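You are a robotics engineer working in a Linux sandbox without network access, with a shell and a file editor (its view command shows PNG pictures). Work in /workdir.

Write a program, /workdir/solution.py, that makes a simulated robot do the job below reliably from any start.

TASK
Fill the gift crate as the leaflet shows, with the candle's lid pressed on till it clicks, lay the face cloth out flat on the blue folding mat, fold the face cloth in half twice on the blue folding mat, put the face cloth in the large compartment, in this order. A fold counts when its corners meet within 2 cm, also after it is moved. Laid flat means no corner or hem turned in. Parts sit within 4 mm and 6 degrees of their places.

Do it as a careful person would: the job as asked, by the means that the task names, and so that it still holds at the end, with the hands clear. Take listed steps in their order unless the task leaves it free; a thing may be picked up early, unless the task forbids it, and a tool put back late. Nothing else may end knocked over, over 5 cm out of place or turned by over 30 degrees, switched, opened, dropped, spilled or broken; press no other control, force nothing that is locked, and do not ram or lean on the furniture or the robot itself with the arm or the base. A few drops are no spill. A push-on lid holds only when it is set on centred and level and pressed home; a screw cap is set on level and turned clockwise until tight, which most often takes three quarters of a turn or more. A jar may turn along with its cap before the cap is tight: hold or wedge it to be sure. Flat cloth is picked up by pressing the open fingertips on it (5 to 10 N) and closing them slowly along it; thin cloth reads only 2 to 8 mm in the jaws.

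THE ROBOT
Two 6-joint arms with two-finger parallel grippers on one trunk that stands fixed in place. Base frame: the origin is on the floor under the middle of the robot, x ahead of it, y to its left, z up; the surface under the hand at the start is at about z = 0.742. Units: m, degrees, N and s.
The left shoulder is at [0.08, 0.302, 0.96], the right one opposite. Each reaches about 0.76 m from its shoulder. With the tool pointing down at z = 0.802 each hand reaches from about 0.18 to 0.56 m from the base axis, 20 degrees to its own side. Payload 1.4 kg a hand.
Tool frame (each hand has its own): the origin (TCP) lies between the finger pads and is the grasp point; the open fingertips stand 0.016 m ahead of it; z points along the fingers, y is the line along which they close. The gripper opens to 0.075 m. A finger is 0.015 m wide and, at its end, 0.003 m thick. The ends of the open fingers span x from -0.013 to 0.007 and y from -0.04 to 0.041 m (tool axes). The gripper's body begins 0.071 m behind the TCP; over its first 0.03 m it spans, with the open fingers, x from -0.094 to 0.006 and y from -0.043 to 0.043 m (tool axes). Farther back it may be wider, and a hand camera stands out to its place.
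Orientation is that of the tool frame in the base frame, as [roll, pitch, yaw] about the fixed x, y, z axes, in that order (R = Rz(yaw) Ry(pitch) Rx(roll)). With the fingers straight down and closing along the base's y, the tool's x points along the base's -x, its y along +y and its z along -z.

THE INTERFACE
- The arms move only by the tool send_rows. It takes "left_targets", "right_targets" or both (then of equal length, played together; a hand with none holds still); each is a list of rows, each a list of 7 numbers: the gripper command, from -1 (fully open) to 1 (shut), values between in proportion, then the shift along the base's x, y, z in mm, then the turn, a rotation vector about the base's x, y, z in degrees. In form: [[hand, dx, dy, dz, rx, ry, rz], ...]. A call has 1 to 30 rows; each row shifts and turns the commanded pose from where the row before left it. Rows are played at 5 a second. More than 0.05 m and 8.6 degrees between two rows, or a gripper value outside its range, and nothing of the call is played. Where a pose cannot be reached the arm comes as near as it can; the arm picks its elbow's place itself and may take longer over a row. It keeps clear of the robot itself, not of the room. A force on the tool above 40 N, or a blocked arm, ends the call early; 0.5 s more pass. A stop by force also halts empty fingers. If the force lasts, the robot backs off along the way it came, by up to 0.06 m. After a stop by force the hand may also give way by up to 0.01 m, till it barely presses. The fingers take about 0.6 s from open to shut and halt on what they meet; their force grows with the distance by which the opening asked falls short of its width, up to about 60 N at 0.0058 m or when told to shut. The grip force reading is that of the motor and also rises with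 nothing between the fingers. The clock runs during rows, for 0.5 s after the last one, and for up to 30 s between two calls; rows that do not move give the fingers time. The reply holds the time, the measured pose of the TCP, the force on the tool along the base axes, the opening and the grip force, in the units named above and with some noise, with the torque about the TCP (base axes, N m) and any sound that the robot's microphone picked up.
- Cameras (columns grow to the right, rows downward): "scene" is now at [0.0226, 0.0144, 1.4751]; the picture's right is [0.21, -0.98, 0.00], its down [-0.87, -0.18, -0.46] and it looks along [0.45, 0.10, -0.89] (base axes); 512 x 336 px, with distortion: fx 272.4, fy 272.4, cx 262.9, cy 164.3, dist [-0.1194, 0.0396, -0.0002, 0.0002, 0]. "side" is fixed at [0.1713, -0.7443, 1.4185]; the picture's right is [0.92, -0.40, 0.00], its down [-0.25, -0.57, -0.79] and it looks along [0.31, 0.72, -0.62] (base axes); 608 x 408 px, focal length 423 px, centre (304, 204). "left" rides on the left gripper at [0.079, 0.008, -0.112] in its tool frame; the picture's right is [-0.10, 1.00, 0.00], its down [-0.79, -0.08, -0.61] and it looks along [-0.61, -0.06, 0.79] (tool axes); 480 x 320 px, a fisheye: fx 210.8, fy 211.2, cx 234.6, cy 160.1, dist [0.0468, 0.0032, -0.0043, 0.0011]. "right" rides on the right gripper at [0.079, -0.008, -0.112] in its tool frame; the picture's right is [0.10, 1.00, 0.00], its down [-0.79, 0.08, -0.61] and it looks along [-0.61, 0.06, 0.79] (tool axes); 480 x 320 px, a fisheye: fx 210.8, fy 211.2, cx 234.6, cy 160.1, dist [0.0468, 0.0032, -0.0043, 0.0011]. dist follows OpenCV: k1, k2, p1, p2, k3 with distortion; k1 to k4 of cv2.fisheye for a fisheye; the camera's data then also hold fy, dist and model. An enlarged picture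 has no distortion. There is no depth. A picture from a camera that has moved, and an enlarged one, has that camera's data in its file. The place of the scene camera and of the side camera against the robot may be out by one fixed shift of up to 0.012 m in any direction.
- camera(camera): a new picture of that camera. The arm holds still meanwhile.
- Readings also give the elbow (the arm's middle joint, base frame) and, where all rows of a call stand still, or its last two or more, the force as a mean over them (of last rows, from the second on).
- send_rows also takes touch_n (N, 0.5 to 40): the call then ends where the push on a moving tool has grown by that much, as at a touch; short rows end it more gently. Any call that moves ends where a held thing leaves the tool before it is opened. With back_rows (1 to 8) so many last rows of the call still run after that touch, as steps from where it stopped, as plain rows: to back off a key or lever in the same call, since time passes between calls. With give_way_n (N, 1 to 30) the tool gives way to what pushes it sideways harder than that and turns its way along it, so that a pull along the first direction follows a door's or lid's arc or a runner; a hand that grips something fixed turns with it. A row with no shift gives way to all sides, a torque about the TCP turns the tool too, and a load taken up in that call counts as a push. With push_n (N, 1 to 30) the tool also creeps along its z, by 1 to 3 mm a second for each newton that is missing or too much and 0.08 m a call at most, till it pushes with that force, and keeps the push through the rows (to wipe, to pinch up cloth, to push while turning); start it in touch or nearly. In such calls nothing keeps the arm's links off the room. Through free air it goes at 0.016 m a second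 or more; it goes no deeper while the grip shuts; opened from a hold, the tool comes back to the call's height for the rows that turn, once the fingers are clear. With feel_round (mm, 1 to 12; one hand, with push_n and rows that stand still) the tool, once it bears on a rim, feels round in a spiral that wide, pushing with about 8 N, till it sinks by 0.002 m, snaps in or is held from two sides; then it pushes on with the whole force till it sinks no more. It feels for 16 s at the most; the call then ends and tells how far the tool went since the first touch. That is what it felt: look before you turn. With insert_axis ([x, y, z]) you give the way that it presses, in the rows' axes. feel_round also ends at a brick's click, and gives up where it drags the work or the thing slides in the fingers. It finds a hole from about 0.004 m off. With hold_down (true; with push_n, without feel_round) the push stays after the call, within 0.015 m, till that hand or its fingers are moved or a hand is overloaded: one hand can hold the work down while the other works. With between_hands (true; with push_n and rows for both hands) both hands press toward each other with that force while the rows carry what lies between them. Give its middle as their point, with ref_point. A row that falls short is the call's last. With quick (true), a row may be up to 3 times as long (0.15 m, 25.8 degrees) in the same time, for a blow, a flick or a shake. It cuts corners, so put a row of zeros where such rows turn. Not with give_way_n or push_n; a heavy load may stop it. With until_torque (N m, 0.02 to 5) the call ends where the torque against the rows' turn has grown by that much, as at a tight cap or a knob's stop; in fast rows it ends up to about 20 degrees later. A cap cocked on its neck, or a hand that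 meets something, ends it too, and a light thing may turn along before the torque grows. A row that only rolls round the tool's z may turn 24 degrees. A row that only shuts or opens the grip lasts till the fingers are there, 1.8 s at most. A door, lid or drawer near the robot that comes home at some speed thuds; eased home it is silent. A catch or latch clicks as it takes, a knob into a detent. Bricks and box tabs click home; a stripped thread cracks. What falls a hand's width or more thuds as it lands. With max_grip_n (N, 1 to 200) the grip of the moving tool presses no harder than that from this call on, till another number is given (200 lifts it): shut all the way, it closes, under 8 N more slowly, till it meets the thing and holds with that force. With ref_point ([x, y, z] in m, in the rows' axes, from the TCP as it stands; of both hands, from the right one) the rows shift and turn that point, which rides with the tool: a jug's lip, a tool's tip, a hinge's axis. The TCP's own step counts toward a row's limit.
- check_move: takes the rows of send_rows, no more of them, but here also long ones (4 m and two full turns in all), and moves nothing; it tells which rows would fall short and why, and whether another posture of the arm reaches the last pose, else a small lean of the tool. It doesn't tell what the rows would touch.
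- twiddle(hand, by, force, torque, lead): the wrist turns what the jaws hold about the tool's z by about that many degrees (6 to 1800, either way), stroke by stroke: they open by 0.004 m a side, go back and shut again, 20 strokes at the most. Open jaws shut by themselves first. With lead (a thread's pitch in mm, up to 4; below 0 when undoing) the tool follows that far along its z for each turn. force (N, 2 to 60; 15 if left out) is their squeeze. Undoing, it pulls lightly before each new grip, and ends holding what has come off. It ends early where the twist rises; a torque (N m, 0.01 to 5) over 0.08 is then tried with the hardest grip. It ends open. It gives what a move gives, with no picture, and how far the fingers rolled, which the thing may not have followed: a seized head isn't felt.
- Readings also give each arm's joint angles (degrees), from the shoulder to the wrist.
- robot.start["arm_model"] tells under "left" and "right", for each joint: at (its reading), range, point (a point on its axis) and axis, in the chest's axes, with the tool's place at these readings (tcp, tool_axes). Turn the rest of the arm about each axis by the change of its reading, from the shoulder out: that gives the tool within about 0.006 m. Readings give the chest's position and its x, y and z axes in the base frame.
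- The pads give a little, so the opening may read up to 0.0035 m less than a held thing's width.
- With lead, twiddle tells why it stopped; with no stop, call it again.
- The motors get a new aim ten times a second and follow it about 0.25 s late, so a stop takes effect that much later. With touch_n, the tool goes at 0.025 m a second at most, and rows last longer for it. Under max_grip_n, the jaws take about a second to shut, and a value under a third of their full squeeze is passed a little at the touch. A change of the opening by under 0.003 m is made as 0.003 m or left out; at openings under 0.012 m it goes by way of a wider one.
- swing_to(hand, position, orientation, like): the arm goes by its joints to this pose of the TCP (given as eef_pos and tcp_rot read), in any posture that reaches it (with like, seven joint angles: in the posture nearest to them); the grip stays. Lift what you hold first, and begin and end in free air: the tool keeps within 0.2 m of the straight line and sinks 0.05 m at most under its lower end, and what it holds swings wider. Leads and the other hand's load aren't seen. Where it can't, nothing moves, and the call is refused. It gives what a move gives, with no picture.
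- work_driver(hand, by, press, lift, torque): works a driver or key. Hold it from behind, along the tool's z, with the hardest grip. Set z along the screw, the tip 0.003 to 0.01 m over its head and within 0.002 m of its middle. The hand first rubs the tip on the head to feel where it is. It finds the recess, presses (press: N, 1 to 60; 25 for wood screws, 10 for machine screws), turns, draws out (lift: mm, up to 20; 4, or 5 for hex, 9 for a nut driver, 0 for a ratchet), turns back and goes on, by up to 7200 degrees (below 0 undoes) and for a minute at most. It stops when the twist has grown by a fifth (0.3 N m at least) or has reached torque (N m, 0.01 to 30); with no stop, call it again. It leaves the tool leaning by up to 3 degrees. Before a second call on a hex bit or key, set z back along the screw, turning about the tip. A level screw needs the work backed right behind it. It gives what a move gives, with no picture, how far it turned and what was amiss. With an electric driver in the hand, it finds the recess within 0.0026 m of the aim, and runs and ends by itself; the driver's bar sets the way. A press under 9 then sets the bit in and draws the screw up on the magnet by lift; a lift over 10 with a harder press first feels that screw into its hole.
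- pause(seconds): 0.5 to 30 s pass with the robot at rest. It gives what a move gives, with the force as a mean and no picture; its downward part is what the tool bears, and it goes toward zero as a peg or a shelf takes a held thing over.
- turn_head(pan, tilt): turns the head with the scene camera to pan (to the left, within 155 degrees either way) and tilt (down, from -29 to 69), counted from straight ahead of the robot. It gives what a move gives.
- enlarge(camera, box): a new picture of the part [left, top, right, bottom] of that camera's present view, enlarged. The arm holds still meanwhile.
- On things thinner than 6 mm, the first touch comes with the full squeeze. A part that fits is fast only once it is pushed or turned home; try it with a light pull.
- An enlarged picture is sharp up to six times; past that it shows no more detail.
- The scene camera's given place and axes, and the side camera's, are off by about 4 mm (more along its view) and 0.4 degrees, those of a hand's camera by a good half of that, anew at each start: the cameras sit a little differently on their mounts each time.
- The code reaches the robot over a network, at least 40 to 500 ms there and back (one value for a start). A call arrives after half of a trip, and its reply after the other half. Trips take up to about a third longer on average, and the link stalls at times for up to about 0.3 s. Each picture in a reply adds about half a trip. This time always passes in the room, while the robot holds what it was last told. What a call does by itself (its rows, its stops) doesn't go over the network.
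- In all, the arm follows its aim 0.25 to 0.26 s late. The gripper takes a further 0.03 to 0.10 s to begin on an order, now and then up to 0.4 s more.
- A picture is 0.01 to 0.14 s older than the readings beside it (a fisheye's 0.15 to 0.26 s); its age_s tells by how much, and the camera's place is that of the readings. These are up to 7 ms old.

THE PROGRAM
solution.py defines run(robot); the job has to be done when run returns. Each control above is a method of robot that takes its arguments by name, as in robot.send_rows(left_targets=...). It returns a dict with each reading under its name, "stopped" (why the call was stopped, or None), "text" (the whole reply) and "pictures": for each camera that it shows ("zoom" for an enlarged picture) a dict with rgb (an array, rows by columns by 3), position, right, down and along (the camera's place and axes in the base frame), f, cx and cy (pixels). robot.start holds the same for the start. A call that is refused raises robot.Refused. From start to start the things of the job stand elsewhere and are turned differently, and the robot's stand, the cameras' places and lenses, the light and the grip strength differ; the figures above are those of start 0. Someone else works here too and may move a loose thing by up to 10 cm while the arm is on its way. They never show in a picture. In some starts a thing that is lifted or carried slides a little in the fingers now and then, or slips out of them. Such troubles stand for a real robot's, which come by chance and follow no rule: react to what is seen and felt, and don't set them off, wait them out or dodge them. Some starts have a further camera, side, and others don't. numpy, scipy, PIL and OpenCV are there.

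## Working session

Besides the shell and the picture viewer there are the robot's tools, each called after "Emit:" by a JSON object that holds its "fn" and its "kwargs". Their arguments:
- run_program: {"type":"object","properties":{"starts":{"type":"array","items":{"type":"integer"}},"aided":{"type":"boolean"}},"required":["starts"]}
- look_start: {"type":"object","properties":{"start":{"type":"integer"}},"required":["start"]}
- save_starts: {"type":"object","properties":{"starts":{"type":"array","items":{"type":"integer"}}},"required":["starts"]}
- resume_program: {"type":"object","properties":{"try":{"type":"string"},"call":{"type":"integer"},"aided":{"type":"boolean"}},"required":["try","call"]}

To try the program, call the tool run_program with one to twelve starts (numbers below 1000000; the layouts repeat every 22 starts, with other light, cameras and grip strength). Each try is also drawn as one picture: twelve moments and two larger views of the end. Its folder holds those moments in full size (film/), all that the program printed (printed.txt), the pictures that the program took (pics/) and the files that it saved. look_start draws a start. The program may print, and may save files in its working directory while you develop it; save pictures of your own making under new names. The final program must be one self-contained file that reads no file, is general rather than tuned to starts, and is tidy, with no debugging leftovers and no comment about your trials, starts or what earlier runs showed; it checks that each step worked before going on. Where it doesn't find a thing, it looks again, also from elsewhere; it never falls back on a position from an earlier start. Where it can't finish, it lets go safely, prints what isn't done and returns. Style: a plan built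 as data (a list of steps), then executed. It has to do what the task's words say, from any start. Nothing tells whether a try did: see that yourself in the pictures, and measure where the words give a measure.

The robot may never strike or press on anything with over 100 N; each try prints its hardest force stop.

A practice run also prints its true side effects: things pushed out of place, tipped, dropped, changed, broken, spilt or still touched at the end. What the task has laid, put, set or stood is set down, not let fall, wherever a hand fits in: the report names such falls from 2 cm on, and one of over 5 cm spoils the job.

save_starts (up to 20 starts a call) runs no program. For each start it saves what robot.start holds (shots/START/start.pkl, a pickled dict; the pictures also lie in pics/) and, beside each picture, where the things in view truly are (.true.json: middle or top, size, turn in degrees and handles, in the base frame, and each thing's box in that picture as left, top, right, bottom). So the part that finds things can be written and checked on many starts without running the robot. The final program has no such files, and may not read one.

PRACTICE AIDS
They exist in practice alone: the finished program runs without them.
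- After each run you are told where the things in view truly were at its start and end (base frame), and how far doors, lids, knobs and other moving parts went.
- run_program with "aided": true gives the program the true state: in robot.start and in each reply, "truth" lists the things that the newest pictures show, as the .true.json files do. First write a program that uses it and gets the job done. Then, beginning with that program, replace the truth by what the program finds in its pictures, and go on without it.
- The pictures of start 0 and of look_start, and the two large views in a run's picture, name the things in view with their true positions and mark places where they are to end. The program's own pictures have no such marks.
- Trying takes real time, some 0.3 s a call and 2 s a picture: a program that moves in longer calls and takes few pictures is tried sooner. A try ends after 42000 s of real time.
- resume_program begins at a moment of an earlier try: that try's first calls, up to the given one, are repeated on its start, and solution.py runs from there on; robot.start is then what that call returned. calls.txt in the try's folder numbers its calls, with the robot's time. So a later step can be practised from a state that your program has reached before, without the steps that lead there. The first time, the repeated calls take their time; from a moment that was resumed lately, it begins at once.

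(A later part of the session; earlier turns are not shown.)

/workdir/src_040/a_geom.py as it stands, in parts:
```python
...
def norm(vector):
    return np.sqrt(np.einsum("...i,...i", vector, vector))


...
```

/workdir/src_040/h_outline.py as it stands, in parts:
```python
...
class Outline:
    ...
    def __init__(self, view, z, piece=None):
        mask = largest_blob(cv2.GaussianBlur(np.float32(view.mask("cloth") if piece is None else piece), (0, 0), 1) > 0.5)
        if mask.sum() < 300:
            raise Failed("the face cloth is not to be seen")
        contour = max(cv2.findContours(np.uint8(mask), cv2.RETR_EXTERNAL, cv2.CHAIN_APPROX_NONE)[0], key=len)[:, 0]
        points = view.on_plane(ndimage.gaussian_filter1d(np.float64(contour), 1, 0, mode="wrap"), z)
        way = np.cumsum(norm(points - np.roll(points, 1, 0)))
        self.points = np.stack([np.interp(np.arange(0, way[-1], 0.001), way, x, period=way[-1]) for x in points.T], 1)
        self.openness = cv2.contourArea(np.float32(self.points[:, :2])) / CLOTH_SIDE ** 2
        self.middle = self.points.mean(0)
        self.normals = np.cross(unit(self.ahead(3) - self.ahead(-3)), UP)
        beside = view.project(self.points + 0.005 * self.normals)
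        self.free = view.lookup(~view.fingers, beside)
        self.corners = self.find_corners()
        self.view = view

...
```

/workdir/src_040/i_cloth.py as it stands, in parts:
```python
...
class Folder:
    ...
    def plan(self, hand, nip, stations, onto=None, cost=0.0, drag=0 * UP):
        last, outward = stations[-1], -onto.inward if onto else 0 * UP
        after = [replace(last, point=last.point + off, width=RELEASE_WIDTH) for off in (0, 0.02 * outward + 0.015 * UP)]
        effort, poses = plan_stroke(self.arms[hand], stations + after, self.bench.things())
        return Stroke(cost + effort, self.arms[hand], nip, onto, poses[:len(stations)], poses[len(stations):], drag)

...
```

```bash
cd /workdir && cat > dev/f1.py <<'E'
"""fold 1: where the top corners end relative to the fingertips"""
import re,glob,sys,numpy as np
def nums(s): return [float(x) for x in re.findall(r'-?\d+\.?\d*',s)]
def rows(runs):
  for r in runs:
    for d in sorted(glob.glob('/workdir/runs/%s_start*'%r)):
        L=[re.sub(r'^\[\d+ \d+s\] *','',l).strip() for l in open(d+'/log.txt')]; look=None; cur=None; step=''; lays=0
        for l in L:
            if l.startswith(('FOLD','STOW','SPREAD')): step=l
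            if l.startswith('PERFORM'):
                cur=dict(d=d[-12:].replace('_start','_'),P=l,before=look,sh=[],lay=lay if 'lay' in dir() else '') if step=='FOLD 1' and '|' in l else None
                if step.startswith('SPREAD'): lay=l
            if cur is not None:
                for k in('pinched','carried','lined','released'):
                    if l.startswith(k): cur[k]=np.reshape(nums(l),(2,7))
                if l.startswith('shift'): cur['sh'].append(nums(l))
                if l.startswith('PRINT'): cur=None
            if l.startswith('CLOTH look'):
                look=(np.reshape(nums(l.split('top')[0]),(4,3)),nums(l)[-2],nums(l)[-1])
                if cur is not None and 'lined' in cur and cur['before'][2]>.9:
                    o=[np.argmax(cur['before'][0][:,:2]@u) for u in((-1,1),(1,1),(1,-1),(-1,-1))]
                    cur['b'],cur['a'],cur['top']=cur['before'][0][o],look[0][o],look[1]; cur['p']=np.reshape(nums(cur['P']),(2,12)); yield cur
                cur=None
if __name__=='__main__':
    R=list(rows(sys.argv[1:])); out=[]
    for c in R:
        a,b,p=c['a'],c['b'],c['p']; e=np.array([a[1]-a[0],a[2]-a[3]]); t=np.array([a[1],a[2]])-c['lined'][:,4:]; tb=c['lined'][:,4:]-a[[0,3]]
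        out.append((e[:,0].mean(),'%s mx%d e %4d %4d | c-tip %4d %4d tip-A %3d %3d z %2d %2d | top %2d zc %2d %2d o %.1f %.1f pin %3d/%2d %3d/%2d end %3d/%2d/%3d %3d/%2d/%3d side %d %d'%(c['d'],0,*e[:,0],*t[:,0],*tb[:,0],*c['lined'][:,6],c['top'],b[1,2],b[2,2],*c['lined'][:,0],p[0,3],p[0,5],p[1,3],p[1,5],*p[0,9:],*p[1,9:],np.linalg.norm(b[1]-b[0]),np.linalg.norm(b[2]-b[3]))))
    for _,s in sorted(out): print(s.replace(' mx0',''))
E
python3 dev/f1.py 031 034 035 043
```

```text
043_534 e  -23  -19 | c-tip  -34  -24 tip-A  11   5 z 18 17 | top 17 zc 11 10 o 2.2 2.0 pin  49/32 -57/32 end -29/20/  2  31/29/ 10 side 270 271
043_534 e  -18  -22 | c-tip  -21  -49 tip-A   3  27 z 20 22 | top 18 zc 13  3 o 2.2 2.2 pin  51/32 -67/32 end -32/20/  2  43/29/  2 side 273 261
035_441 e  -13  -19 | c-tip  -26  -20 tip-A  13   1 z 19 17 | top 17 zc 14 12 o 1.7 2.4 pin  49/40 -44/25 end -35/29/ 10  25/20/  2 side 274 272
034_419 e  -12  -19 | c-tip  -17  -28 tip-A   5   9 z 16 17 | top 17 zc  8 12 o 2.9 2.5 pin  50/40 -56/25 end -38/29/ 10  32/20/  2 side 271 271
034_428 e  -11  -19 | c-tip  -15  -30 tip-A   4  11 z 15 18 | top 20 zc  3 12 o 2.5 3.2 pin  54/32 -53/25 end -35/29/ 10  35/29/  2 side 275 272
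031_395 e  -13  -15 | c-tip  -26  -20 tip-A  13   5 z 17 15 | top 19 zc 12  9 o 2.0 2.5 pin  49/40 -57/17 end -39/29/ 10  31/20/  2 side 270 272
043_538 e  -12  -16 | c-tip  -12  -19 tip-A   0   3 z 15 16 | top 17 zc 10 11 o 2.6 2.2 pin  48/40 -55/25 end -37/29/  2  33/29/  2 side 270 270
031_392 e  -11  -16 | c-tip  -38  -26 tip-A  27  10 z 18 20 | top 17 zc 12  3 o 2.3 2.0 pin  47/32 -56/17 end -28/20/  2  32/20/ 10 side 270 274
043_535 e  -10  -16 | c-tip  -16  -30 tip-A   6  14 z 19 18 | top 20 zc 14 14 o 2.5 2.2 pin  47/40 -71/17 end -38/29/ 10  37/20/  2 side 273 271
043_540 e  -10  -12 | c-tip  -12  -18 tip-A   2   6 z 15 18 | top 18 zc  9  4 o 3.0 2.9 pin  49/32 -42/17 end -36/29/ 10  34/20/  2 side 269 272
034_434 e  -12   -7 | c-tip  -20  -16 tip-A   8   9 z 17 18 | top 21 zc 14  4 o 2.5 2.1 pin  52/40 -52/25 end -33/29/ 10  26/20/  2 side 269 273
035_451 e  -15   -4 | c-tip  -21  -11 tip-A   6   7 z 15 17 | top 25 zc 11  3 o 2.7 2.4 pin  32/-12 -47/17 end -48/29/  2  32/20/ 17 side 272 276
043_531 e  -13   -5 | c-tip  -12   -8 tip-A  -1   3 z 17 17 | top 21 zc  3 11 o 3.1 2.6 pin  52/25 -52/25 end -23/20/  2  36/29/ 10 side 272 271
031_381 e   -7  -10 | c-tip  -11  -13 tip-A   4   3 z 15 14 | top 18 zc  9 12 o 2.0 2.2 pin  47/40 -56/25 end -38/29/  2  32/29/ 10 side 270 271
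035_444 e   -5  -12 | c-tip  -10  -16 tip-A   5   4 z 16 17 | top 17 zc  6 16 o 2.5 2.5 pin  51/25 -52/25 end -24/10/  2  36/29/ 10 side 277 272
043_535 e   -8   -9 | c-tip  -11  -21 tip-A   3  12 z 18 18 | top 26 zc 17  9 o 2.7 2.7 pin  51/32 -67/25 end -34/29/ 10  41/29/  2 side 270 275
034_439 e   -9   -5 | c-tip   -6  -12 tip-A  -3   7 z 15 16 | top 22 zc  3  3 o 1.9 2.5 pin  32/47 -57/25 end -28/29/ 10  32/29/  2 side 272 266
034_430 e   -6   -7 | c-tip   -8  -13 tip-A   2   6 z 17 17 | top 22 zc 16  3 o 2.5 3.4 pin  49/32 -45/17 end -35/20/ 10  34/20/  2 side 269 274
034_439 e   -4   -9 | c-tip   -6  -21 tip-A   2  12 z 17 17 | top 17 zc 12 11 o 2.7 2.3 pin  29/47 -58/17 end -41/29/  2  29/20/  2 side 271 273
035_459 e    1  -13 | c-tip  -15  -15 tip-A  16   2 z 21 17 | top 19 zc 11  7 o 2.4 1.9 pin  49/40 -54/25 end -35/29/ 10  35/29/  2 side 273 269
043_529 e   -3   -8 | c-tip   -9  -10 tip-A   6   2 z 17 15 | top 18 zc 10 12 o 1.6 2.4 pin  49/40 -54/25 end -36/29/ 10  24/20/  2 side 273 270
031_390 e   -2   -8 | c-tip  -13  -16 tip-A  11   8 z 18 17 | top 18 zc  8  9 o 2.0 2.4 pin  48/40 -55/25 end -37/29/ 10  23/20/  2 side 272 272
034_418 e   -5   -4 | c-tip  -15   -9 tip-A  10   5 z 16 16 | top 16 zc 18 13 o 2.3 2.3 pin  47/25 -44/10 end -25/20/  2  35/29/ 10 side 268 272
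035_441 e   -3   -6 | c-tip   -7  -10 tip-A   4   4 z 17 19 | top 16 zc 18  5 o 2.0 2.2 pin  52/40 -51/25 end -32/29/ 10  27/20/  2 side 266 270
035_445 e   -8   -1 | c-tip   -6   -9 tip-A  -2   8 z 16 17 | top 27 zc 11  3 o 1.4 1.8 pin  42/32 -51/17 end -40/20/ 10  31/20/ 17 side 267 275
031_374 e   -4   -4 | c-tip  -13  -13 tip-A   9   9 z 17 17 | top 23 zc  3 16 o 2.3 2.7 pin  44/25 -47/10 end -29/20/  2  31/20/ 10 side 264 269
034_425 e   -4   -4 | c-tip  -11  -11 tip-A   7   7 z 17 15 | top 22 zc  3 17 o 2.7 2.7 pin  53/32 -51/25 end -33/29/ 10  37/29/  2 side 271 265
034_428 e    2  -10 | c-tip  -18  -16 tip-A  20   6 z 14 18 | top 18 zc  9  8 o 2.9 2.5 pin  49/40 -57/25 end -39/29/  2  31/20/  2 side 269 272
034_433 e    2  -10 | c-tip  -16  -16 tip-A  18   6 z 19 18 | top 17 zc 11  8 o 2.1 2.1 pin  50/32 -56/17 end -28/20/  2  32/20/ 10 side 271 273
043_533 e   -2   -6 | c-tip  -15  -11 tip-A  13   5 z 18 16 | top 16 zc 13 10 o 2.4 2.1 pin  46/25 -45/10 end -36/20/ 10  34/20/  2 side 273 268
034_423 e    2   -9 | c-tip   -6  -15 tip-A   8   6 z 17 13 | top 18 zc 12  9 o 2.6 2.6 pin  52/32 -43/10 end -36/20/ 10  33/20/  2 side 270 269
034_426 e    1   -8 | c-tip   -9  -12 tip-A  10   4 z 18 17 | top 22 zc 10  9 o 2.0 2.4 pin  55/25 -36/25 end -33/20/  2  37/20/ 10 side 274 273
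034_431 e    3  -10 | c-tip  -16  -25 tip-A  19  15 z 15 14 | top 18 zc 12  9 o 2.5 2.2 pin  51/47 -71/32 end -27/29/ 10  28/29/  2 side 272 270
035_449 e    0   -7 | c-tip   -7   -9 tip-A   7   2 z 18 18 | top 17 zc 12 11 o 2.1 2.1 pin  52/32 -55/25 end -36/20/  2  33/20/  2 side 269 271
035_460 e   -2   -5 | c-tip  -28   -7 tip-A  26   2 z 15 16 | top 16 zc  8  8 o 2.2 2.6 pin  51/32 -44/25 end -25/20/  2  35/29/ 10 side 268 271
043_535 e   -3   -4 | c-tip  -23  -16 tip-A  20  12 z 19 15 | top 16 zc 13 12 o 3.0 2.0 pin  47/40 -80/17 end -38/29/  2  42/29/  2 side 272 272
034_425 e    1   -7 | c-tip   -9  -10 tip-A  10   3 z 16 16 | top 17 zc 13 15 o 1.5 2.4 pin  48/40 -55/25 end -37/29/ 10  33/29/ 10 side 272 271
034_430 e   -1   -5 | c-tip  -13   -8 tip-A  12   3 z 17 14 | top 15 zc 10  9 o 2.3 2.8 pin  48/32 -37/17 end -37/20/ 10  33/20/ 10 side 268 271
034_435 e   -2   -4 | c-tip  -12   -9 tip-A  10   5 z 16 16 | top 25 zc 10  7 o 2.8 2.4 pin  54/25 -50/25 end -31/20/  2  38/29/  2 side 271 270
035_445 e    0   -6 | c-tip  -16  -11 tip-A  16   5 z 18 15 | top 16 zc 15  3 o 2.5 1.8 pin  46/25 -45/10 end -36/20/ 10  34/20/  2 side 273 269
043_530 e    2   -8 | c-tip  -13  -21 tip-A  15  13 z 17 16 | top 16 zc  9  9 o 2.4 2.7 pin  49/32 -69/32 end -26/20/  2  38/29/ 10 side 268 272
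043_537 e    0   -6 | c-tip   -7   -8 tip-A   7   2 z 17 16 | top 16 zc 13  9 o 2.4 2.0 pin  51/32 -54/25 end -37/20/  2  34/20/  2 side 271 273
031_391 e   -2   -3 | c-tip   -9  -11 tip-A   7   8 z 14 19 | top 20 zc 11  7 o 2.3 2.7 pin  53/25 -50/25 end -32/20/  2  39/20/  2 side 272 274
035_444 e    4   -9 | c-tip  -20   -9 tip-A  24   0 z 15 18 | top 17 zc 10  3 o 2.7 2.7 pin  48/25 -55/25 end -27/10/  2  33/29/ 17 side 267 271
043_536 e    1   -6 | c-tip   -8   -9 tip-A   9   3 z 17 16 | top 16 zc  8  8 o 2.4 2.4 pin  49/32 -42/25 end -36/20/  2  34/29/ 10 side 273 270
031_382 e    0   -4 | c-tip  -35   -8 tip-A  35   4 z 18 16 | top 14 zc  9  8 o 2.3 2.7 pin  49/32 -55/17 end -26/20/  2  33/29/ 10 side 269 271
035_442 e    6  -10 | c-tip  -15  -28 tip-A  21  18 z 14 17 | top 17 zc  9  9 o 3.0 2.5 pin  49/32 -84/25 end -26/20/  2  43/29/  2 side 271 272
031_389 e   -1   -2 | c-tip  -14  -11 tip-A  13   9 z 18 15 | top 15 zc 11  7 o 2.7 2.4 pin  47/32 -56/17 end -28/20/  2  32/29/ 17 side 270 272
034_434 e    4   -7 | c-tip   -8  -11 tip-A  12   4 z 16 18 | top 17 zc 12 10 o 1.7 1.9 pin  52/40 -54/25 end -36/29/ 10  24/20/  2 side 269 272
043_532 e   -1   -1 | c-tip  -12   -6 tip-A  11   5 z 16 15 | top 15 zc  8  3 o 2.3 1.9 pin  49/25 -55/25 end -27/10/  2  33/29/ 17 side 267 273
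031_375 e    0   -1 | c-tip  -14   -8 tip-A  14   7 z 17 15 | top 14 zc 10 12 o 2.7 2.7 pin  51/40 -55/25 end -37/29/ 10  33/29/  2 side 269 272
034_433 e    1   -2 | c-tip   -8   -9 tip-A   9   7 z 18 17 | top 18 zc  3  3 o 1.8 2.5 pin  53/32 -35/25 end -25/20/  2  35/29/ 10 side 274 274
035_446 e    4   -5 | c-tip  -10  -12 tip-A  14   7 z 18 12 | top 17 zc  7  4 o 2.3 2.3 pin  48/40 -70/32 end -28/20/  2  38/29/ 10 side 269 272
035_454 e    5   -6 | c-tip  -10  -12 tip-A  15   6 z 17 16 | top 17 zc 10  3 o 2.8 2.2 pin  48/32 -37/17 end -37/20/ 10  33/20/  2 side 269 270
034_426 e    6   -6 | c-tip  -31   -9 tip-A  37   3 z 18 18 | top 19 zc  9  7 o 2.2 2.0 pin  52/25 -36/25 end -26/20/  2  33/20/ 10 side 269 274
035_443 e    1   -1 | c-tip  -14   -7 tip-A  15   6 z 19 21 | top 14 zc 10 11 o 2.4 2.2 pin  50/32 -54/25 end -26/20/  2  34/29/ 10 side 269 272
031_384 e    3   -2 | c-tip   -8  -10 tip-A  11   8 z 17 18 | top 14 zc  9 10 o 1.6 2.0 pin  49/40 -57/25 end -30/29/ 10  30/20/  2 side 270 273
034_418 e    7   -6 | c-tip  -17   -9 tip-A  24   3 z 16 16 | top 17 zc  8 12 o 2.3 2.0 pin  48/25 -37/17 end -28/20/  2  32/20/ 10 side 267 274
043_539 e    5   -3 | c-tip  -19  -13 tip-A  24  10 z 14 17 | top 16 zc 10  3 o 2.9 2.7 pin  49/25 -66/17 end -26/20/ -4  48/29/ 10 side 270 273
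031_386 e    7   -4 | c-tip  -19   -8 tip-A  26   4 z 17 17 | top 14 zc  9  3 o 2.5 2.3 pin  49/32 -42/17 end -36/20/ 10  34/20/ 10 side 271 270
034_434 e    5    1 | c-tip   -6  -12 tip-A  11  13 z 15 17 | top 21 zc 11 15 o 2.5 2.5 pin  51/40 -71/25 end -38/29/ 10  37/20/ -4 side 269 271
034_431 e    6    1 | c-tip  -11  -21 tip-A  17  22 z 14 18 | top 16 zc 17 11 o 2.5 2.0 pin  55/47 -81/32 end -33/29/ 10  47/29/-19 side 270 269
035_451 e    4    4 | c-tip  -13   -9 tip-A  17  13 z 15 17 | top 16 zc  9  3 o 2.4 2.4 pin  49/25 -40/17 end -27/20/ -4  28/29/ 17 side 268 272
031_387 e    6    7 | c-tip  -16  -10 tip-A  22  17 z 16 12 | top 19 zc 12  8 o 2.7 2.4 pin  50/47 -38/47 end -27/29/ 10  18/29/  2 side 273 273
```

```bash
cd /workdir && cat > dev/t.py <<'E'
from f1 import *
MX={0:380,1:480,2:480,3:430,4:430,5:380,6:480,7:480,8:430,9:480,10:480,11:380,12:430,13:530,15:430,17:430,18:430,20:430}
out=[]
for c in rows(['031','034','035','043']):
    a,b,p=c['a'],c['b'],c['p']; e=np.array([a[1]-a[0],a[2]-a[3]]); lay=int(c['d'][-3:])%22
    sh=[s[0] if s else np.nan for s in c['sh']]; base=(a-b)[[0,3],0]; plan=p[:,6]-b[[0,3],0]; tip=c['lined'][:,4]-b[[0,3],0]; bite=b[[1,2],0]-c['pinched'][:,4]; top=(a[[1,2]]-b[[0,3]])[:,0]
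    out.append((MX.get(lay,0),e[:,0].mean(),'%s L%2d e %3d %3d | A0 %4d %4d plan %3d %3d seen %3.0f %3.0f tip %3d %3d base %3d %3d top %3d %3d | pinsh %2.0f %2.0f bite %2d %2d'%(c['d'],lay,*e[:,0],*b[[0,3],0],*plan,*sh[2:4],*tip,*base,*top,*sh[:2],*bite)))
for m,_,s in sorted(out): print(m,s)
E
python3 dev/t.py
```

```text
0 031_395 L21 e -13 -15 | A0 -137 -150 plan   2  10 seen  -2  14 tip   0  25 base -13  20 top -26   5 | pinsh  1  9 bite -1  1
0 034_434 L16 e -12  -7 | A0 -150 -143 plan   3   7 seen   8   8 tip  11  17 base   3   8 top  -9   1 | pinsh  2 -1 bite -6  4
0 034_439 L21 e  -9  -5 | A0 -119 -130 plan   1   8 seen   7   3 tip   5  11 base   8   4 top  -1  -1 | pinsh  1  3 bite  8  0
0 034_439 L21 e  -4  -9 | A0 -131 -156 plan   0   9 seen  11   3 tip  11  16 base   9   4 top   5  -5 | pinsh  0  1 bite -1 -2
0 035_459 L19 e   1 -13 | A0 -148 -140 plan  -1   6 seen   5   7 tip   6  14 base -10  12 top  -9  -1 | pinsh  2  4 bite -6 -2
0 031_390 L16 e  -2  -8 | A0 -140 -145 plan   2  11 seen  10  13 tip  12  25 base   1  17 top  -1   9 | pinsh  2  1 bite  0  2
0 034_434 L16 e   4  -7 | A0 -146 -147 plan   0   7 seen   0   8 tip  -1  15 base -13  11 top  -9   4 | pinsh  2  0 bite -2  4
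0 035_454 L14 e   5  -6 | A0 -130 -135 plan   9  19 seen  -9  -5 tip   0  14 base -15   8 top -10   2 | pinsh  0  0 bite  2  5
0 034_434 L16 e   5   1 | A0 -141 -154 plan   8  15 seen   4   3 tip  10  19 base  -1   6 top   4   7 | pinsh  2  0 bite -2  0
380 035_451 L11 e -15  -4 | A0 -133 -153 plan  75  84 seen   7  -7 tip  80  80 base  74  73 top  59  69 | pinsh -4  2 bite  7  3
380 034_418 L 0 e  -5  -4 | A0 -154 -151 plan 104 109 seen   1 -14 tip 106  95 base  96  90 top  91  86 | pinsh  1  2 bite -5  2
380 035_445 L 5 e  -8  -1 | A0 -110 -136 plan  41  53 seen -14  -8 tip  27  46 base  29  38 top  21  37 | pinsh  1  0 bite  0  6
380 031_374 L 0 e  -4  -4 | A0 -134 -155 plan  87  96 seen  -8  -3 tip  79  95 base  70  86 top  66  82 | pinsh  0  2 bite  7 -2
380 043_533 L 5 e  -2  -6 | A0 -140 -136 plan  72  80 seen  -2 -11 tip  71  69 base  58  64 top  56  58 | pinsh  0 -1 bite  2  3
380 034_423 L 5 e   2  -9 | A0 -134 -135 plan  69  75 seen -13 -10 tip  56  65 base  48  59 top  50  50 | pinsh  2 -2 bite -3  4
380 035_445 L 5 e   0  -6 | A0 -143 -139 plan  75  83 seen   1 -14 tip  77  70 base  61  65 top  61  59 | pinsh  0 -2 bite  2  9
380 034_418 L 0 e   7  -6 | A0 -124 -136 plan  73  80 seen -13  -6 tip  61  74 base  37  71 top  44  65 | pinsh  1  1 bite  2  4
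380 043_539 L11 e   5  -3 | A0 -134 -138 plan  83  91 seen -13   0 tip  70  90 base  46  80 top  51  77 | pinsh  1  0 bite  5  7
380 035_451 L11 e   4   4 | A0 -134 -140 plan  83  94 seen  -7 -14 tip  75  82 base  58  69 top  62  73 | pinsh  1  1 bite  5  2
430 031_392 L18 e -11 -16 | A0 -134 -146 plan  26  35 seen  -8 -12 tip  22  25 base  -5  15 top -16  -1 | pinsh  1  2 bite  3  3
430 043_540 L12 e -10 -12 | A0 -135 -133 plan  17  26 seen  -6  -9 tip  10  18 base   8  12 top  -2   0 | pinsh  0  0 bite  2  7
430 043_531 L 3 e -13  -5 | A0 -141 -135 plan  23  32 seen  -8 -17 tip  15  13 base  16  10 top   3   5 | pinsh  1  1 bite  5  2
430 035_444 L 4 e  -5 -12 | A0 -154 -147 plan  26  33 seen  -2  -7 tip  25  25 base  20  21 top  15   9 | pinsh  1 -1 bite  3  1
430 034_430 L12 e  -6  -7 | A0 -148 -151 plan  33  39 seen  -6  -8 tip  29  31 base  27  25 top  21  18 | pinsh  1  0 bite -2  8
430 034_433 L15 e   2 -10 | A0 -135 -146 plan  17  25 seen  -9  -5 tip   9  22 base  -9  16 top  -7   6 | pinsh  2 -2 bite  1  3
430 034_426 L 8 e   1  -8 | A0 -149 -140 plan  32  38 seen -11  -8 tip  22  30 base  12  26 top  13  18 | pinsh  1  0 bite  1  3
430 035_460 L20 e  -2  -5 | A0 -135 -133 plan  28  36 seen -13 -15 tip  16  22 base -10  20 top -12  15 | pinsh  1  5 bite  2 -2
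430 034_430 L12 e  -1  -5 | A0 -134 -138 plan  19  26 seen -18  -8 tip   2  17 base -10  14 top -11   9 | pinsh  2  1 bite  3  4
430 034_435 L17 e  -2  -4 | A0 -160 -137 plan  40  44 seen  -8 -13 tip  31  32 base  21  27 top  19  23 | pinsh  0  1 bite  2  4
430 031_391 L17 e  -2  -3 | A0 -160 -146 plan  40  47 seen  -3 -12 tip  37  35 base  30  27 top  28  24 | pinsh  0  1 bite  0  3
430 035_444 L 4 e   4  -9 | A0 -134 -139 plan   5  13 seen -18   7 tip -14  21 base -38  21 top -34  12 | pinsh  1  1 bite  2  3
430 043_536 L 8 e   1  -6 | A0 -135 -133 plan  14  23 seen  -7 -10 tip   6  11 base  -3   8 top  -2   2 | pinsh  2  1 bite  1  2
430 031_382 L 8 e   0  -4 | A0 -136 -140 plan  22  30 seen -15 -10 tip   9  19 base -26  15 top -26  11 | pinsh  0  1 bite  3  5
430 031_389 L15 e  -1  -2 | A0 -136 -146 plan  20  29 seen  -7 -12 tip  13  16 base   0   7 top  -1   5 | pinsh  1 -2 bite  1  8
430 043_532 L 4 e  -1  -1 | A0 -132 -137 plan   1  10 seen  -9   7 tip  -8  17 base -19  12 top -20  11 | pinsh  0  0 bite  5  4
430 034_433 L15 e   1  -2 | A0 -136 -135 plan  19  25 seen  -4  -8 tip  15  18 base   6  11 top   7   9 | pinsh  1  1 bite  3  0
430 034_426 L 8 e   6  -6 | A0 -134 -140 plan  17  24 seen -15  -4 tip   3  21 base -34  18 top -28  12 | pinsh  1 -1 bite  3  4
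430 035_443 L 3 e   1  -1 | A0 -133 -135 plan  18  26 seen  -8 -11 tip  10  16 base  -5  10 top  -4   9 | pinsh  0  1 bite  4 -3
430 031_386 L12 e   7  -4 | A0 -135 -132 plan  21  29 seen -18  -4 tip   3  26 base -23  22 top -16  18 | pinsh  1  0 bite  2  7
480 043_534 L 6 e -23 -19 | A0 -143 -160 plan  -3   7 seen   4   4 tip   2  11 base  -9   6 top -32 -13 | pinsh  1  1 bite  2  0
480 043_534 L 6 e -18 -22 | A0 -158 -143 plan   6  11 seen  16  -6 tip  29  10 base  26 -17 top   8 -39 | pinsh  1  3 bite -2  2
480 035_441 L 1 e -13 -19 | A0 -156 -152 plan  -2   6 seen   5  13 tip   2  20 base -11  19 top -24   0 | pinsh  1 -2 bite -1  4
480 034_419 L 1 e -12 -19 | A0 -137 -150 plan  -1   7 seen  -1  11 tip  -4  21 base  -9  12 top -21  -7 | pinsh  1  0 bite  7  2
480 034_428 L10 e -11 -19 | A0 -151 -148 plan   2   7 seen   7  10 tip   9  18 base   5   7 top  -6 -12 | pinsh  0  1 bite  5 -2
480 043_538 L10 e -12 -16 | A0 -141 -147 plan  -2   7 seen   7  14 tip   2  19 base   2  16 top -10   0 | pinsh  0  0 bite  4  1
480 043_535 L 7 e -10 -16 | A0 -146 -162 plan   5  14 seen   6   4 tip  10  21 base   4   7 top  -6  -9 | pinsh  2  3 bite -2 -5
480 031_381 L 7 e  -7 -10 | A0 -139 -151 plan   2  10 seen   5   5 tip   2  14 base  -2  11 top  -9   1 | pinsh  1  0 bite  2  1
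480 043_535 L 7 e  -8  -9 | A0 -159 -155 plan   6  13 seen   9   4 tip  14  18 base  11   6 top   3  -3 | pinsh -1  3 bite -2 -2
480 043_529 L 1 e  -3  -8 | A0 -151 -149 plan  -2   6 seen   3  10 tip   0  16 base  -6  14 top  -9   6 | pinsh  2  0 bite -1 -2
480 035_441 L 1 e  -3  -6 | A0 -160 -147 plan  -1   6 seen   5   3 tip   2  10 base  -2   6 top  -5   0 | pinsh  1  0 bite -6  4
480 034_425 L 7 e  -4  -4 | A0 -154 -145 plan   3   6 seen  10  10 tip  13  17 base   6  10 top   2   6 | pinsh  1 -5 bite  3 -1
480 034_428 L10 e   2 -10 | A0 -138 -154 plan   0   8 seen   1  15 tip   0  25 base -20  19 top -18   9 | pinsh  0 -1 bite  3  4
480 035_449 L 9 e   0  -7 | A0 -139 -145 plan  -3   7 seen   5   8 tip   2  15 base  -5  13 top  -5   6 | pinsh  1  5 bite -3 -3
480 043_535 L 7 e  -3  -4 | A0 -141 -151 plan  13  19 seen   5   4 tip  16  21 base  -4   9 top  -7   5 | pinsh  1 -1 bite  2  3
480 034_425 L 7 e   1  -7 | A0 -142 -149 plan   0   8 seen   0   7 tip  -3  15 base -13  12 top -12   5 | pinsh  1  0 bite -2 -3
480 043_530 L 2 e   2  -8 | A0 -142 -145 plan   5  13 seen   3   9 tip   7  23 base  -8  10 top  -6   2 | pinsh  1  3 bite  3 -3
480 043_537 L 9 e   0  -6 | A0 -143 -148 plan  -2   7 seen   2  13 tip   1  20 base  -6  18 top  -6  12 | pinsh  0  4 bite  0 -2
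480 035_442 L 2 e   6 -10 | A0 -144 -146 plan  13  19 seen   0   3 tip  11  24 base -10   6 top  -4  -4 | pinsh  0  3 bite  4 -1
480 031_375 L 1 e   0  -1 | A0 -139 -145 plan   3  10 seen   3   4 tip   5  14 base  -9   7 top  -9   6 | pinsh  1 -1 bite  1  2
480 035_446 L 6 e   4  -5 | A0 -139 -146 plan   5  14 seen   8   4 tip  14  18 base   0  11 top   4   6 | pinsh  1  3 bite  0 -2
480 031_384 L10 e   3  -2 | A0 -138 -159 plan   1  11 seen   2  14 tip   2  26 base  -9  18 top  -6  16 | pinsh  1 -1 bite  3  1
530 034_431 L13 e   3 -10 | A0 -153 -161 plan   8  14 seen   9   4 tip  17  19 base  -2   4 top   1  -6 | pinsh  2  2 bite -7 -1
530 034_431 L13 e   6   1 | A0 -166 -155 plan  17  20 seen   8   0 tip  25  24 base   8   2 top  14   3 | pinsh  1  2 bite -4 -2
530 031_387 L13 e   6   7 | A0 -155 -161 plan  10  20 seen   4   9 tip  16  28 base  -6  11 top   0  18 | pinsh  1  1 bite -4  1
```

```bash
cd /workdir && cat > dev/t.py <<'E'
from f1 import *
import matplotlib; 
E
python3 -c "import matplotlib" 2>&1; cat > dev/t.py <<'E'
from f1 import *
X=[];out=[]
for c in rows(['030','031','034','035','043']):
    if len(c['sh'])<4 or not all(c['sh']): continue
    a,b,p=c['a'],c['b'],c['p']; e=np.array([a[1]-a[0],a[2]-a[3]]); lay=int(c['d'][-3:])%22
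    sh=np.array([s[0] for s in c['sh']]); plan=p[:,6]-b[[0,3],0]; drag=plan.mean()-2 if lay in(0,5,11,3,4,8,12,15,17,18,20) else 0
    base=b[[0,3],0]+drag+sh[2:]; ct=c['carried'][:,4]-base; lt=c['lined'][:,4]-base; cz=c['carried'][:,6]; lz=c['lined'][:,6]
    bite=b[[1,2],0]-c['pinched'][:,4]
    X.append([e[:,0].mean(),ct.mean(),cz.mean(),lt.mean(),lz.mean(),bite.mean(),drag>0,c['pinched'][:,0].mean(),p[:,5].mean(),(b[[1,2],0]-b[[0,3],0]).mean(),int(c['d'][:3])])
X=np.array(X,float); np.set_printoptions(precision=1,suppress=True,linewidth=150)
names='e ct cz lt lz bite drag open tilt side run'.split()
print(len(X)); print(dict(zip(names,np.corrcoef(X.T)[0].round(2)))); print(X.mean(0),X.std(0))
for sel in (X[:,6]>0,X[:,6]==0):
    Y=X[sel]; print(Y.mean(0),Y.std(0)); print(dict(zip(names,np.corrcoef(Y.T)[0].round(2))))
A=np.c_[X[:,1:10]-X[:,1:10].mean(0),np.ones(len(X))]; w=np.linalg.lstsq(A,X[:,0],rcond=None)[0]; r=X[:,0]-A@w; se=np.sqrt(np.diag(np.linalg.inv(A.T@A))*r.var()*len(X)/(len(X)-10))
for n,a,s in zip(names[1:],w,se): print(n,'%.2f +- %.2f'%(a,s))
print(r.std()); print(X[np.argsort(X[:,1])][:,:7])
E
python3 dev/t.py 2>&1 | grep -v Warn | sed 's/np.float64//g' | cut -c1-250
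```

```text
Traceback (most recent call last):
  File "<string>", line 1, in <module>
    import matplotlib
ModuleNotFoundError: No module named 'matplotlib'
  c /= stddev[:, None]
  c /= stddev[None, :]
74
{'e': (1.0), 'ct': (0.42), 'cz': (-0.38), 'lt': (0.04), 'lz': (-0.37), 'bite': (0.02), 'drag': (0.3), 'open': (0.06), 'tilt': (-0.11), 'side': (-0.01), 'run': (-0.31)}
[ -4.6  41.   44.8   5.   16.7   1.4   0.5   2.6  27.3 270.7  35. ] [5.5 7.5 1.3 4.5 1.2 2.5 0.5 0.3 6.9 1.5 4.4]
[ -2.9  45.9  44.8   2.3  16.7   2.7   1.    2.6  22.3 270.9  34.6] [3.8 3.8 1.3 0.8 1.  2.  0.  0.3 5.8 1.6 4.2]
{'e': (1.0), 'ct': (0.16), 'cz': (-0.22), 'lt': (-0.23), 'lz': (-0.19), 'bite': (0.0), 'drag': (nan), 'open': (-0.08), 'tilt': (0.02), 'side': (-0.26), 'run': (-0.25)}
[ -6.2  36.3  44.8   7.5  16.6   0.1   0.    2.6  32.  270.5  35.4] [6.4 7.1 1.3 5.2 1.3 2.3 0.  0.3 4.1 1.4 4.5]
{'e': (1.0), 'ct': (0.36), 'cz': (-0.49), 'lt': (0.32), 'lz': (-0.47), 'bite': (-0.24), 'drag': (nan), 'open': (0.09), 'tilt': (0.27), 'side': (0.07), 'run': (-0.33)}
ct 0.21 +- 0.16
cz -0.75 +- 0.71
lt 0.05 +- 0.26
lz -1.15 +- 0.77
bite -0.38 +- 0.28
drag 3.25 +- 3.23
open -0.93 +- 1.93
tilt 0.06 +- 0.12
side -0.07 +- 0.42
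run -4.57 +- 0.56
4.444251622712726
[[-14.   25.   43.5   0.   15.5   2.5   0. ]
 [-16.   28.   47.    2.   18.    1.5   0. ]
 [ -5.   29.5  46.    7.   17.5   1.    0. ]
 [ -4.   29.5  43.5   4.5  16.    3.5   0. ]
 [ -3.5  30.   45.    2.   18.   -3.    0. ]
 [ -4.   30.5  46.    5.   16.    1.    0. ]
 [ -3.   30.5  45.    3.   16.5  -1.    0. ]
 [ -5.5  31.   44.5   1.5  16.   -1.5   0. ]
 [-14.   31.   45.5   8.5  17.5   1.5   0. ]
 [  0.5  32.5  45.5   6.   17.5   2.    0. ]
 [ -9.5  32.5  45.5   6.   17.5  -1.    0. ]
 [-15.5  32.5  45.5   3.5  16.5   4.5   0. ]
 [-15.   33.   45.5   5.   16.5   1.5   0. ]
 [ -6.5  33.   45.5   6.5  17.   -1.5   0. ]
 [ -7.   33.   44.5   3.   15.5   4.    0. ]
 [ -4.5  33.   45.    2.   18.   -1.    0. ]
 [-21.   33.   45.5   2.5  17.5   1.    0. ]
 [ -6.   34.   47.    4.   19.   -4.    0. ]
 [ -1.5  34.   45.5   3.   17.    1.    0. ]
 [ -4.5  34.   43.5   7.5  15.5   0.    0. ]
 [ -1.   35.   42.5   7.   16.5  -3.5   0. ]
 [-14.   35.   44.5   6.5  16.    0.    0. ]
 [ -8.5  35.5  45.    3.   14.5   1.5   0. ]
 [ -3.   36.5  45.    9.   16.5   0.    0. ]
 [ -3.   36.5  45.    2.5  16.   -2.5   0. ]
 [ -1.   37.   42.    2.   15.5   4.5   1. ]
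 [-20.   37.5  45.   14.5  21.    0.    0. ]
 [ -0.5  37.5  43.5  10.   15.   -1.    0. ]
 [ -0.5  38.5  45.5   6.   16.    1.5   0. ]
 [ -9.5  38.5  44.5   2.5  16.    5.    1. ]
 [ -8.5  38.5  47.    9.5  18.   -2.    0. ]
 [ -3.5  39.   42.   11.5  14.5  -4.    0. ]
 [-13.   40.5  48.   10.5  18.5  -3.5   0. ]
 [  3.   40.5  43.5  11.   16.   -1.    0. ]
 [ -4.   41.   43.    3.   17.    2.5   1. ]
 [ -0.5  41.5  44.    4.   17.    2.    1. ]
 [  1.   42.   42.    1.5  15.5   6.    1. ]
 [ -2.5  42.5  44.    2.   16.5   2.5   1. ]
 [ -8.5  42.5  44.    2.   16.5   2.    1. ]
 [  6.5  43.   41.5  15.5  14.   -1.5   0. ]
 [ -4.   43.   45.    2.5  17.    2.5   1. ]
 [ -0.5  43.5  46.5   2.5  17.5   1.5   1. ]
 [ -3.5  44.   45.   14.   17.    2.5   0. ]
 [ -6.5  44.   45.5   3.   17.    3.    1. ]
 [ -4.   44.   46.    3.5  18.5   2.    1. ]
 [ -4.5  44.   44.    2.5  16.   -1.5   1. ]
 [  2.   44.5  44.5   1.   16.    8.5   1. ]
 [ -3.   44.5  44.5   3.   16.5   5.5   1. ]
 [  0.   45.   45.    3.   18.    3.5   1. ]
 [ -2.5  45.5  45.    2.   16.5   1.5   1. ]
 [  4.   45.5  44.    2.5  16.    3.5   1. ]
 [  0.5  45.5  43.    2.5  16.    3.    1. ]
 [-11.   45.5  45.    2.   16.5   4.5   1. ]
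 [ -1.5  46.   44.5   1.5  16.5   4.5   1. ]
 [ -2.5  46.   46.    0.5  16.5   1.5   1. ]
 [ -3.5  46.5  45.5   1.   17.5   0.5   1. ]
 [-13.5  47.   46.5   5.   19.    3.    1. ]
 [ -3.5  47.   46.    2.5  17.5   2.    1. ]
 [  0.   47.5  48.5   2.5  20.    0.5   1. ]
 [ -3.   47.5  44.    2.   16.    3.    1. ]
 [ -3.5  48.5  44.5   2.   15.    0.5   1. ]
 [ -2.   48.5  45.    2.5  17.    4.    1. ]
 [ -2.   48.5  44.5  16.   15.5   1.5   0. ]
 [  3.5  48.5  43.   20.5  16.   -3.    0. ]
 [  1.5  48.5  46.    2.5  17.    4.5   1. ]
 [ -3.   49.5  44.5   2.   15.5   3.5   1. ]
 [ -9.   49.5  46.    1.   17.    3.5   1. ]
 [ -4.5  49.5  45.5   2.5  16.5   3.    1. ]
 [  2.   51.   45.5   2.5  17.   -1.    1. ]
 [ -3.5  51.5  44.5   3.   15.5   0.    1. ]
 [  1.   54.5  44.    2.   15.    0.5   1. ]
 [ -0.5  55.   43.    2.   16.    1.5   1. ]
 [ -0.5  55.5  44.   14.   16.5   3.5   0. ]
 [ -6.5  59.5  44.5  20.   16.5   3.5   0. ]]
```

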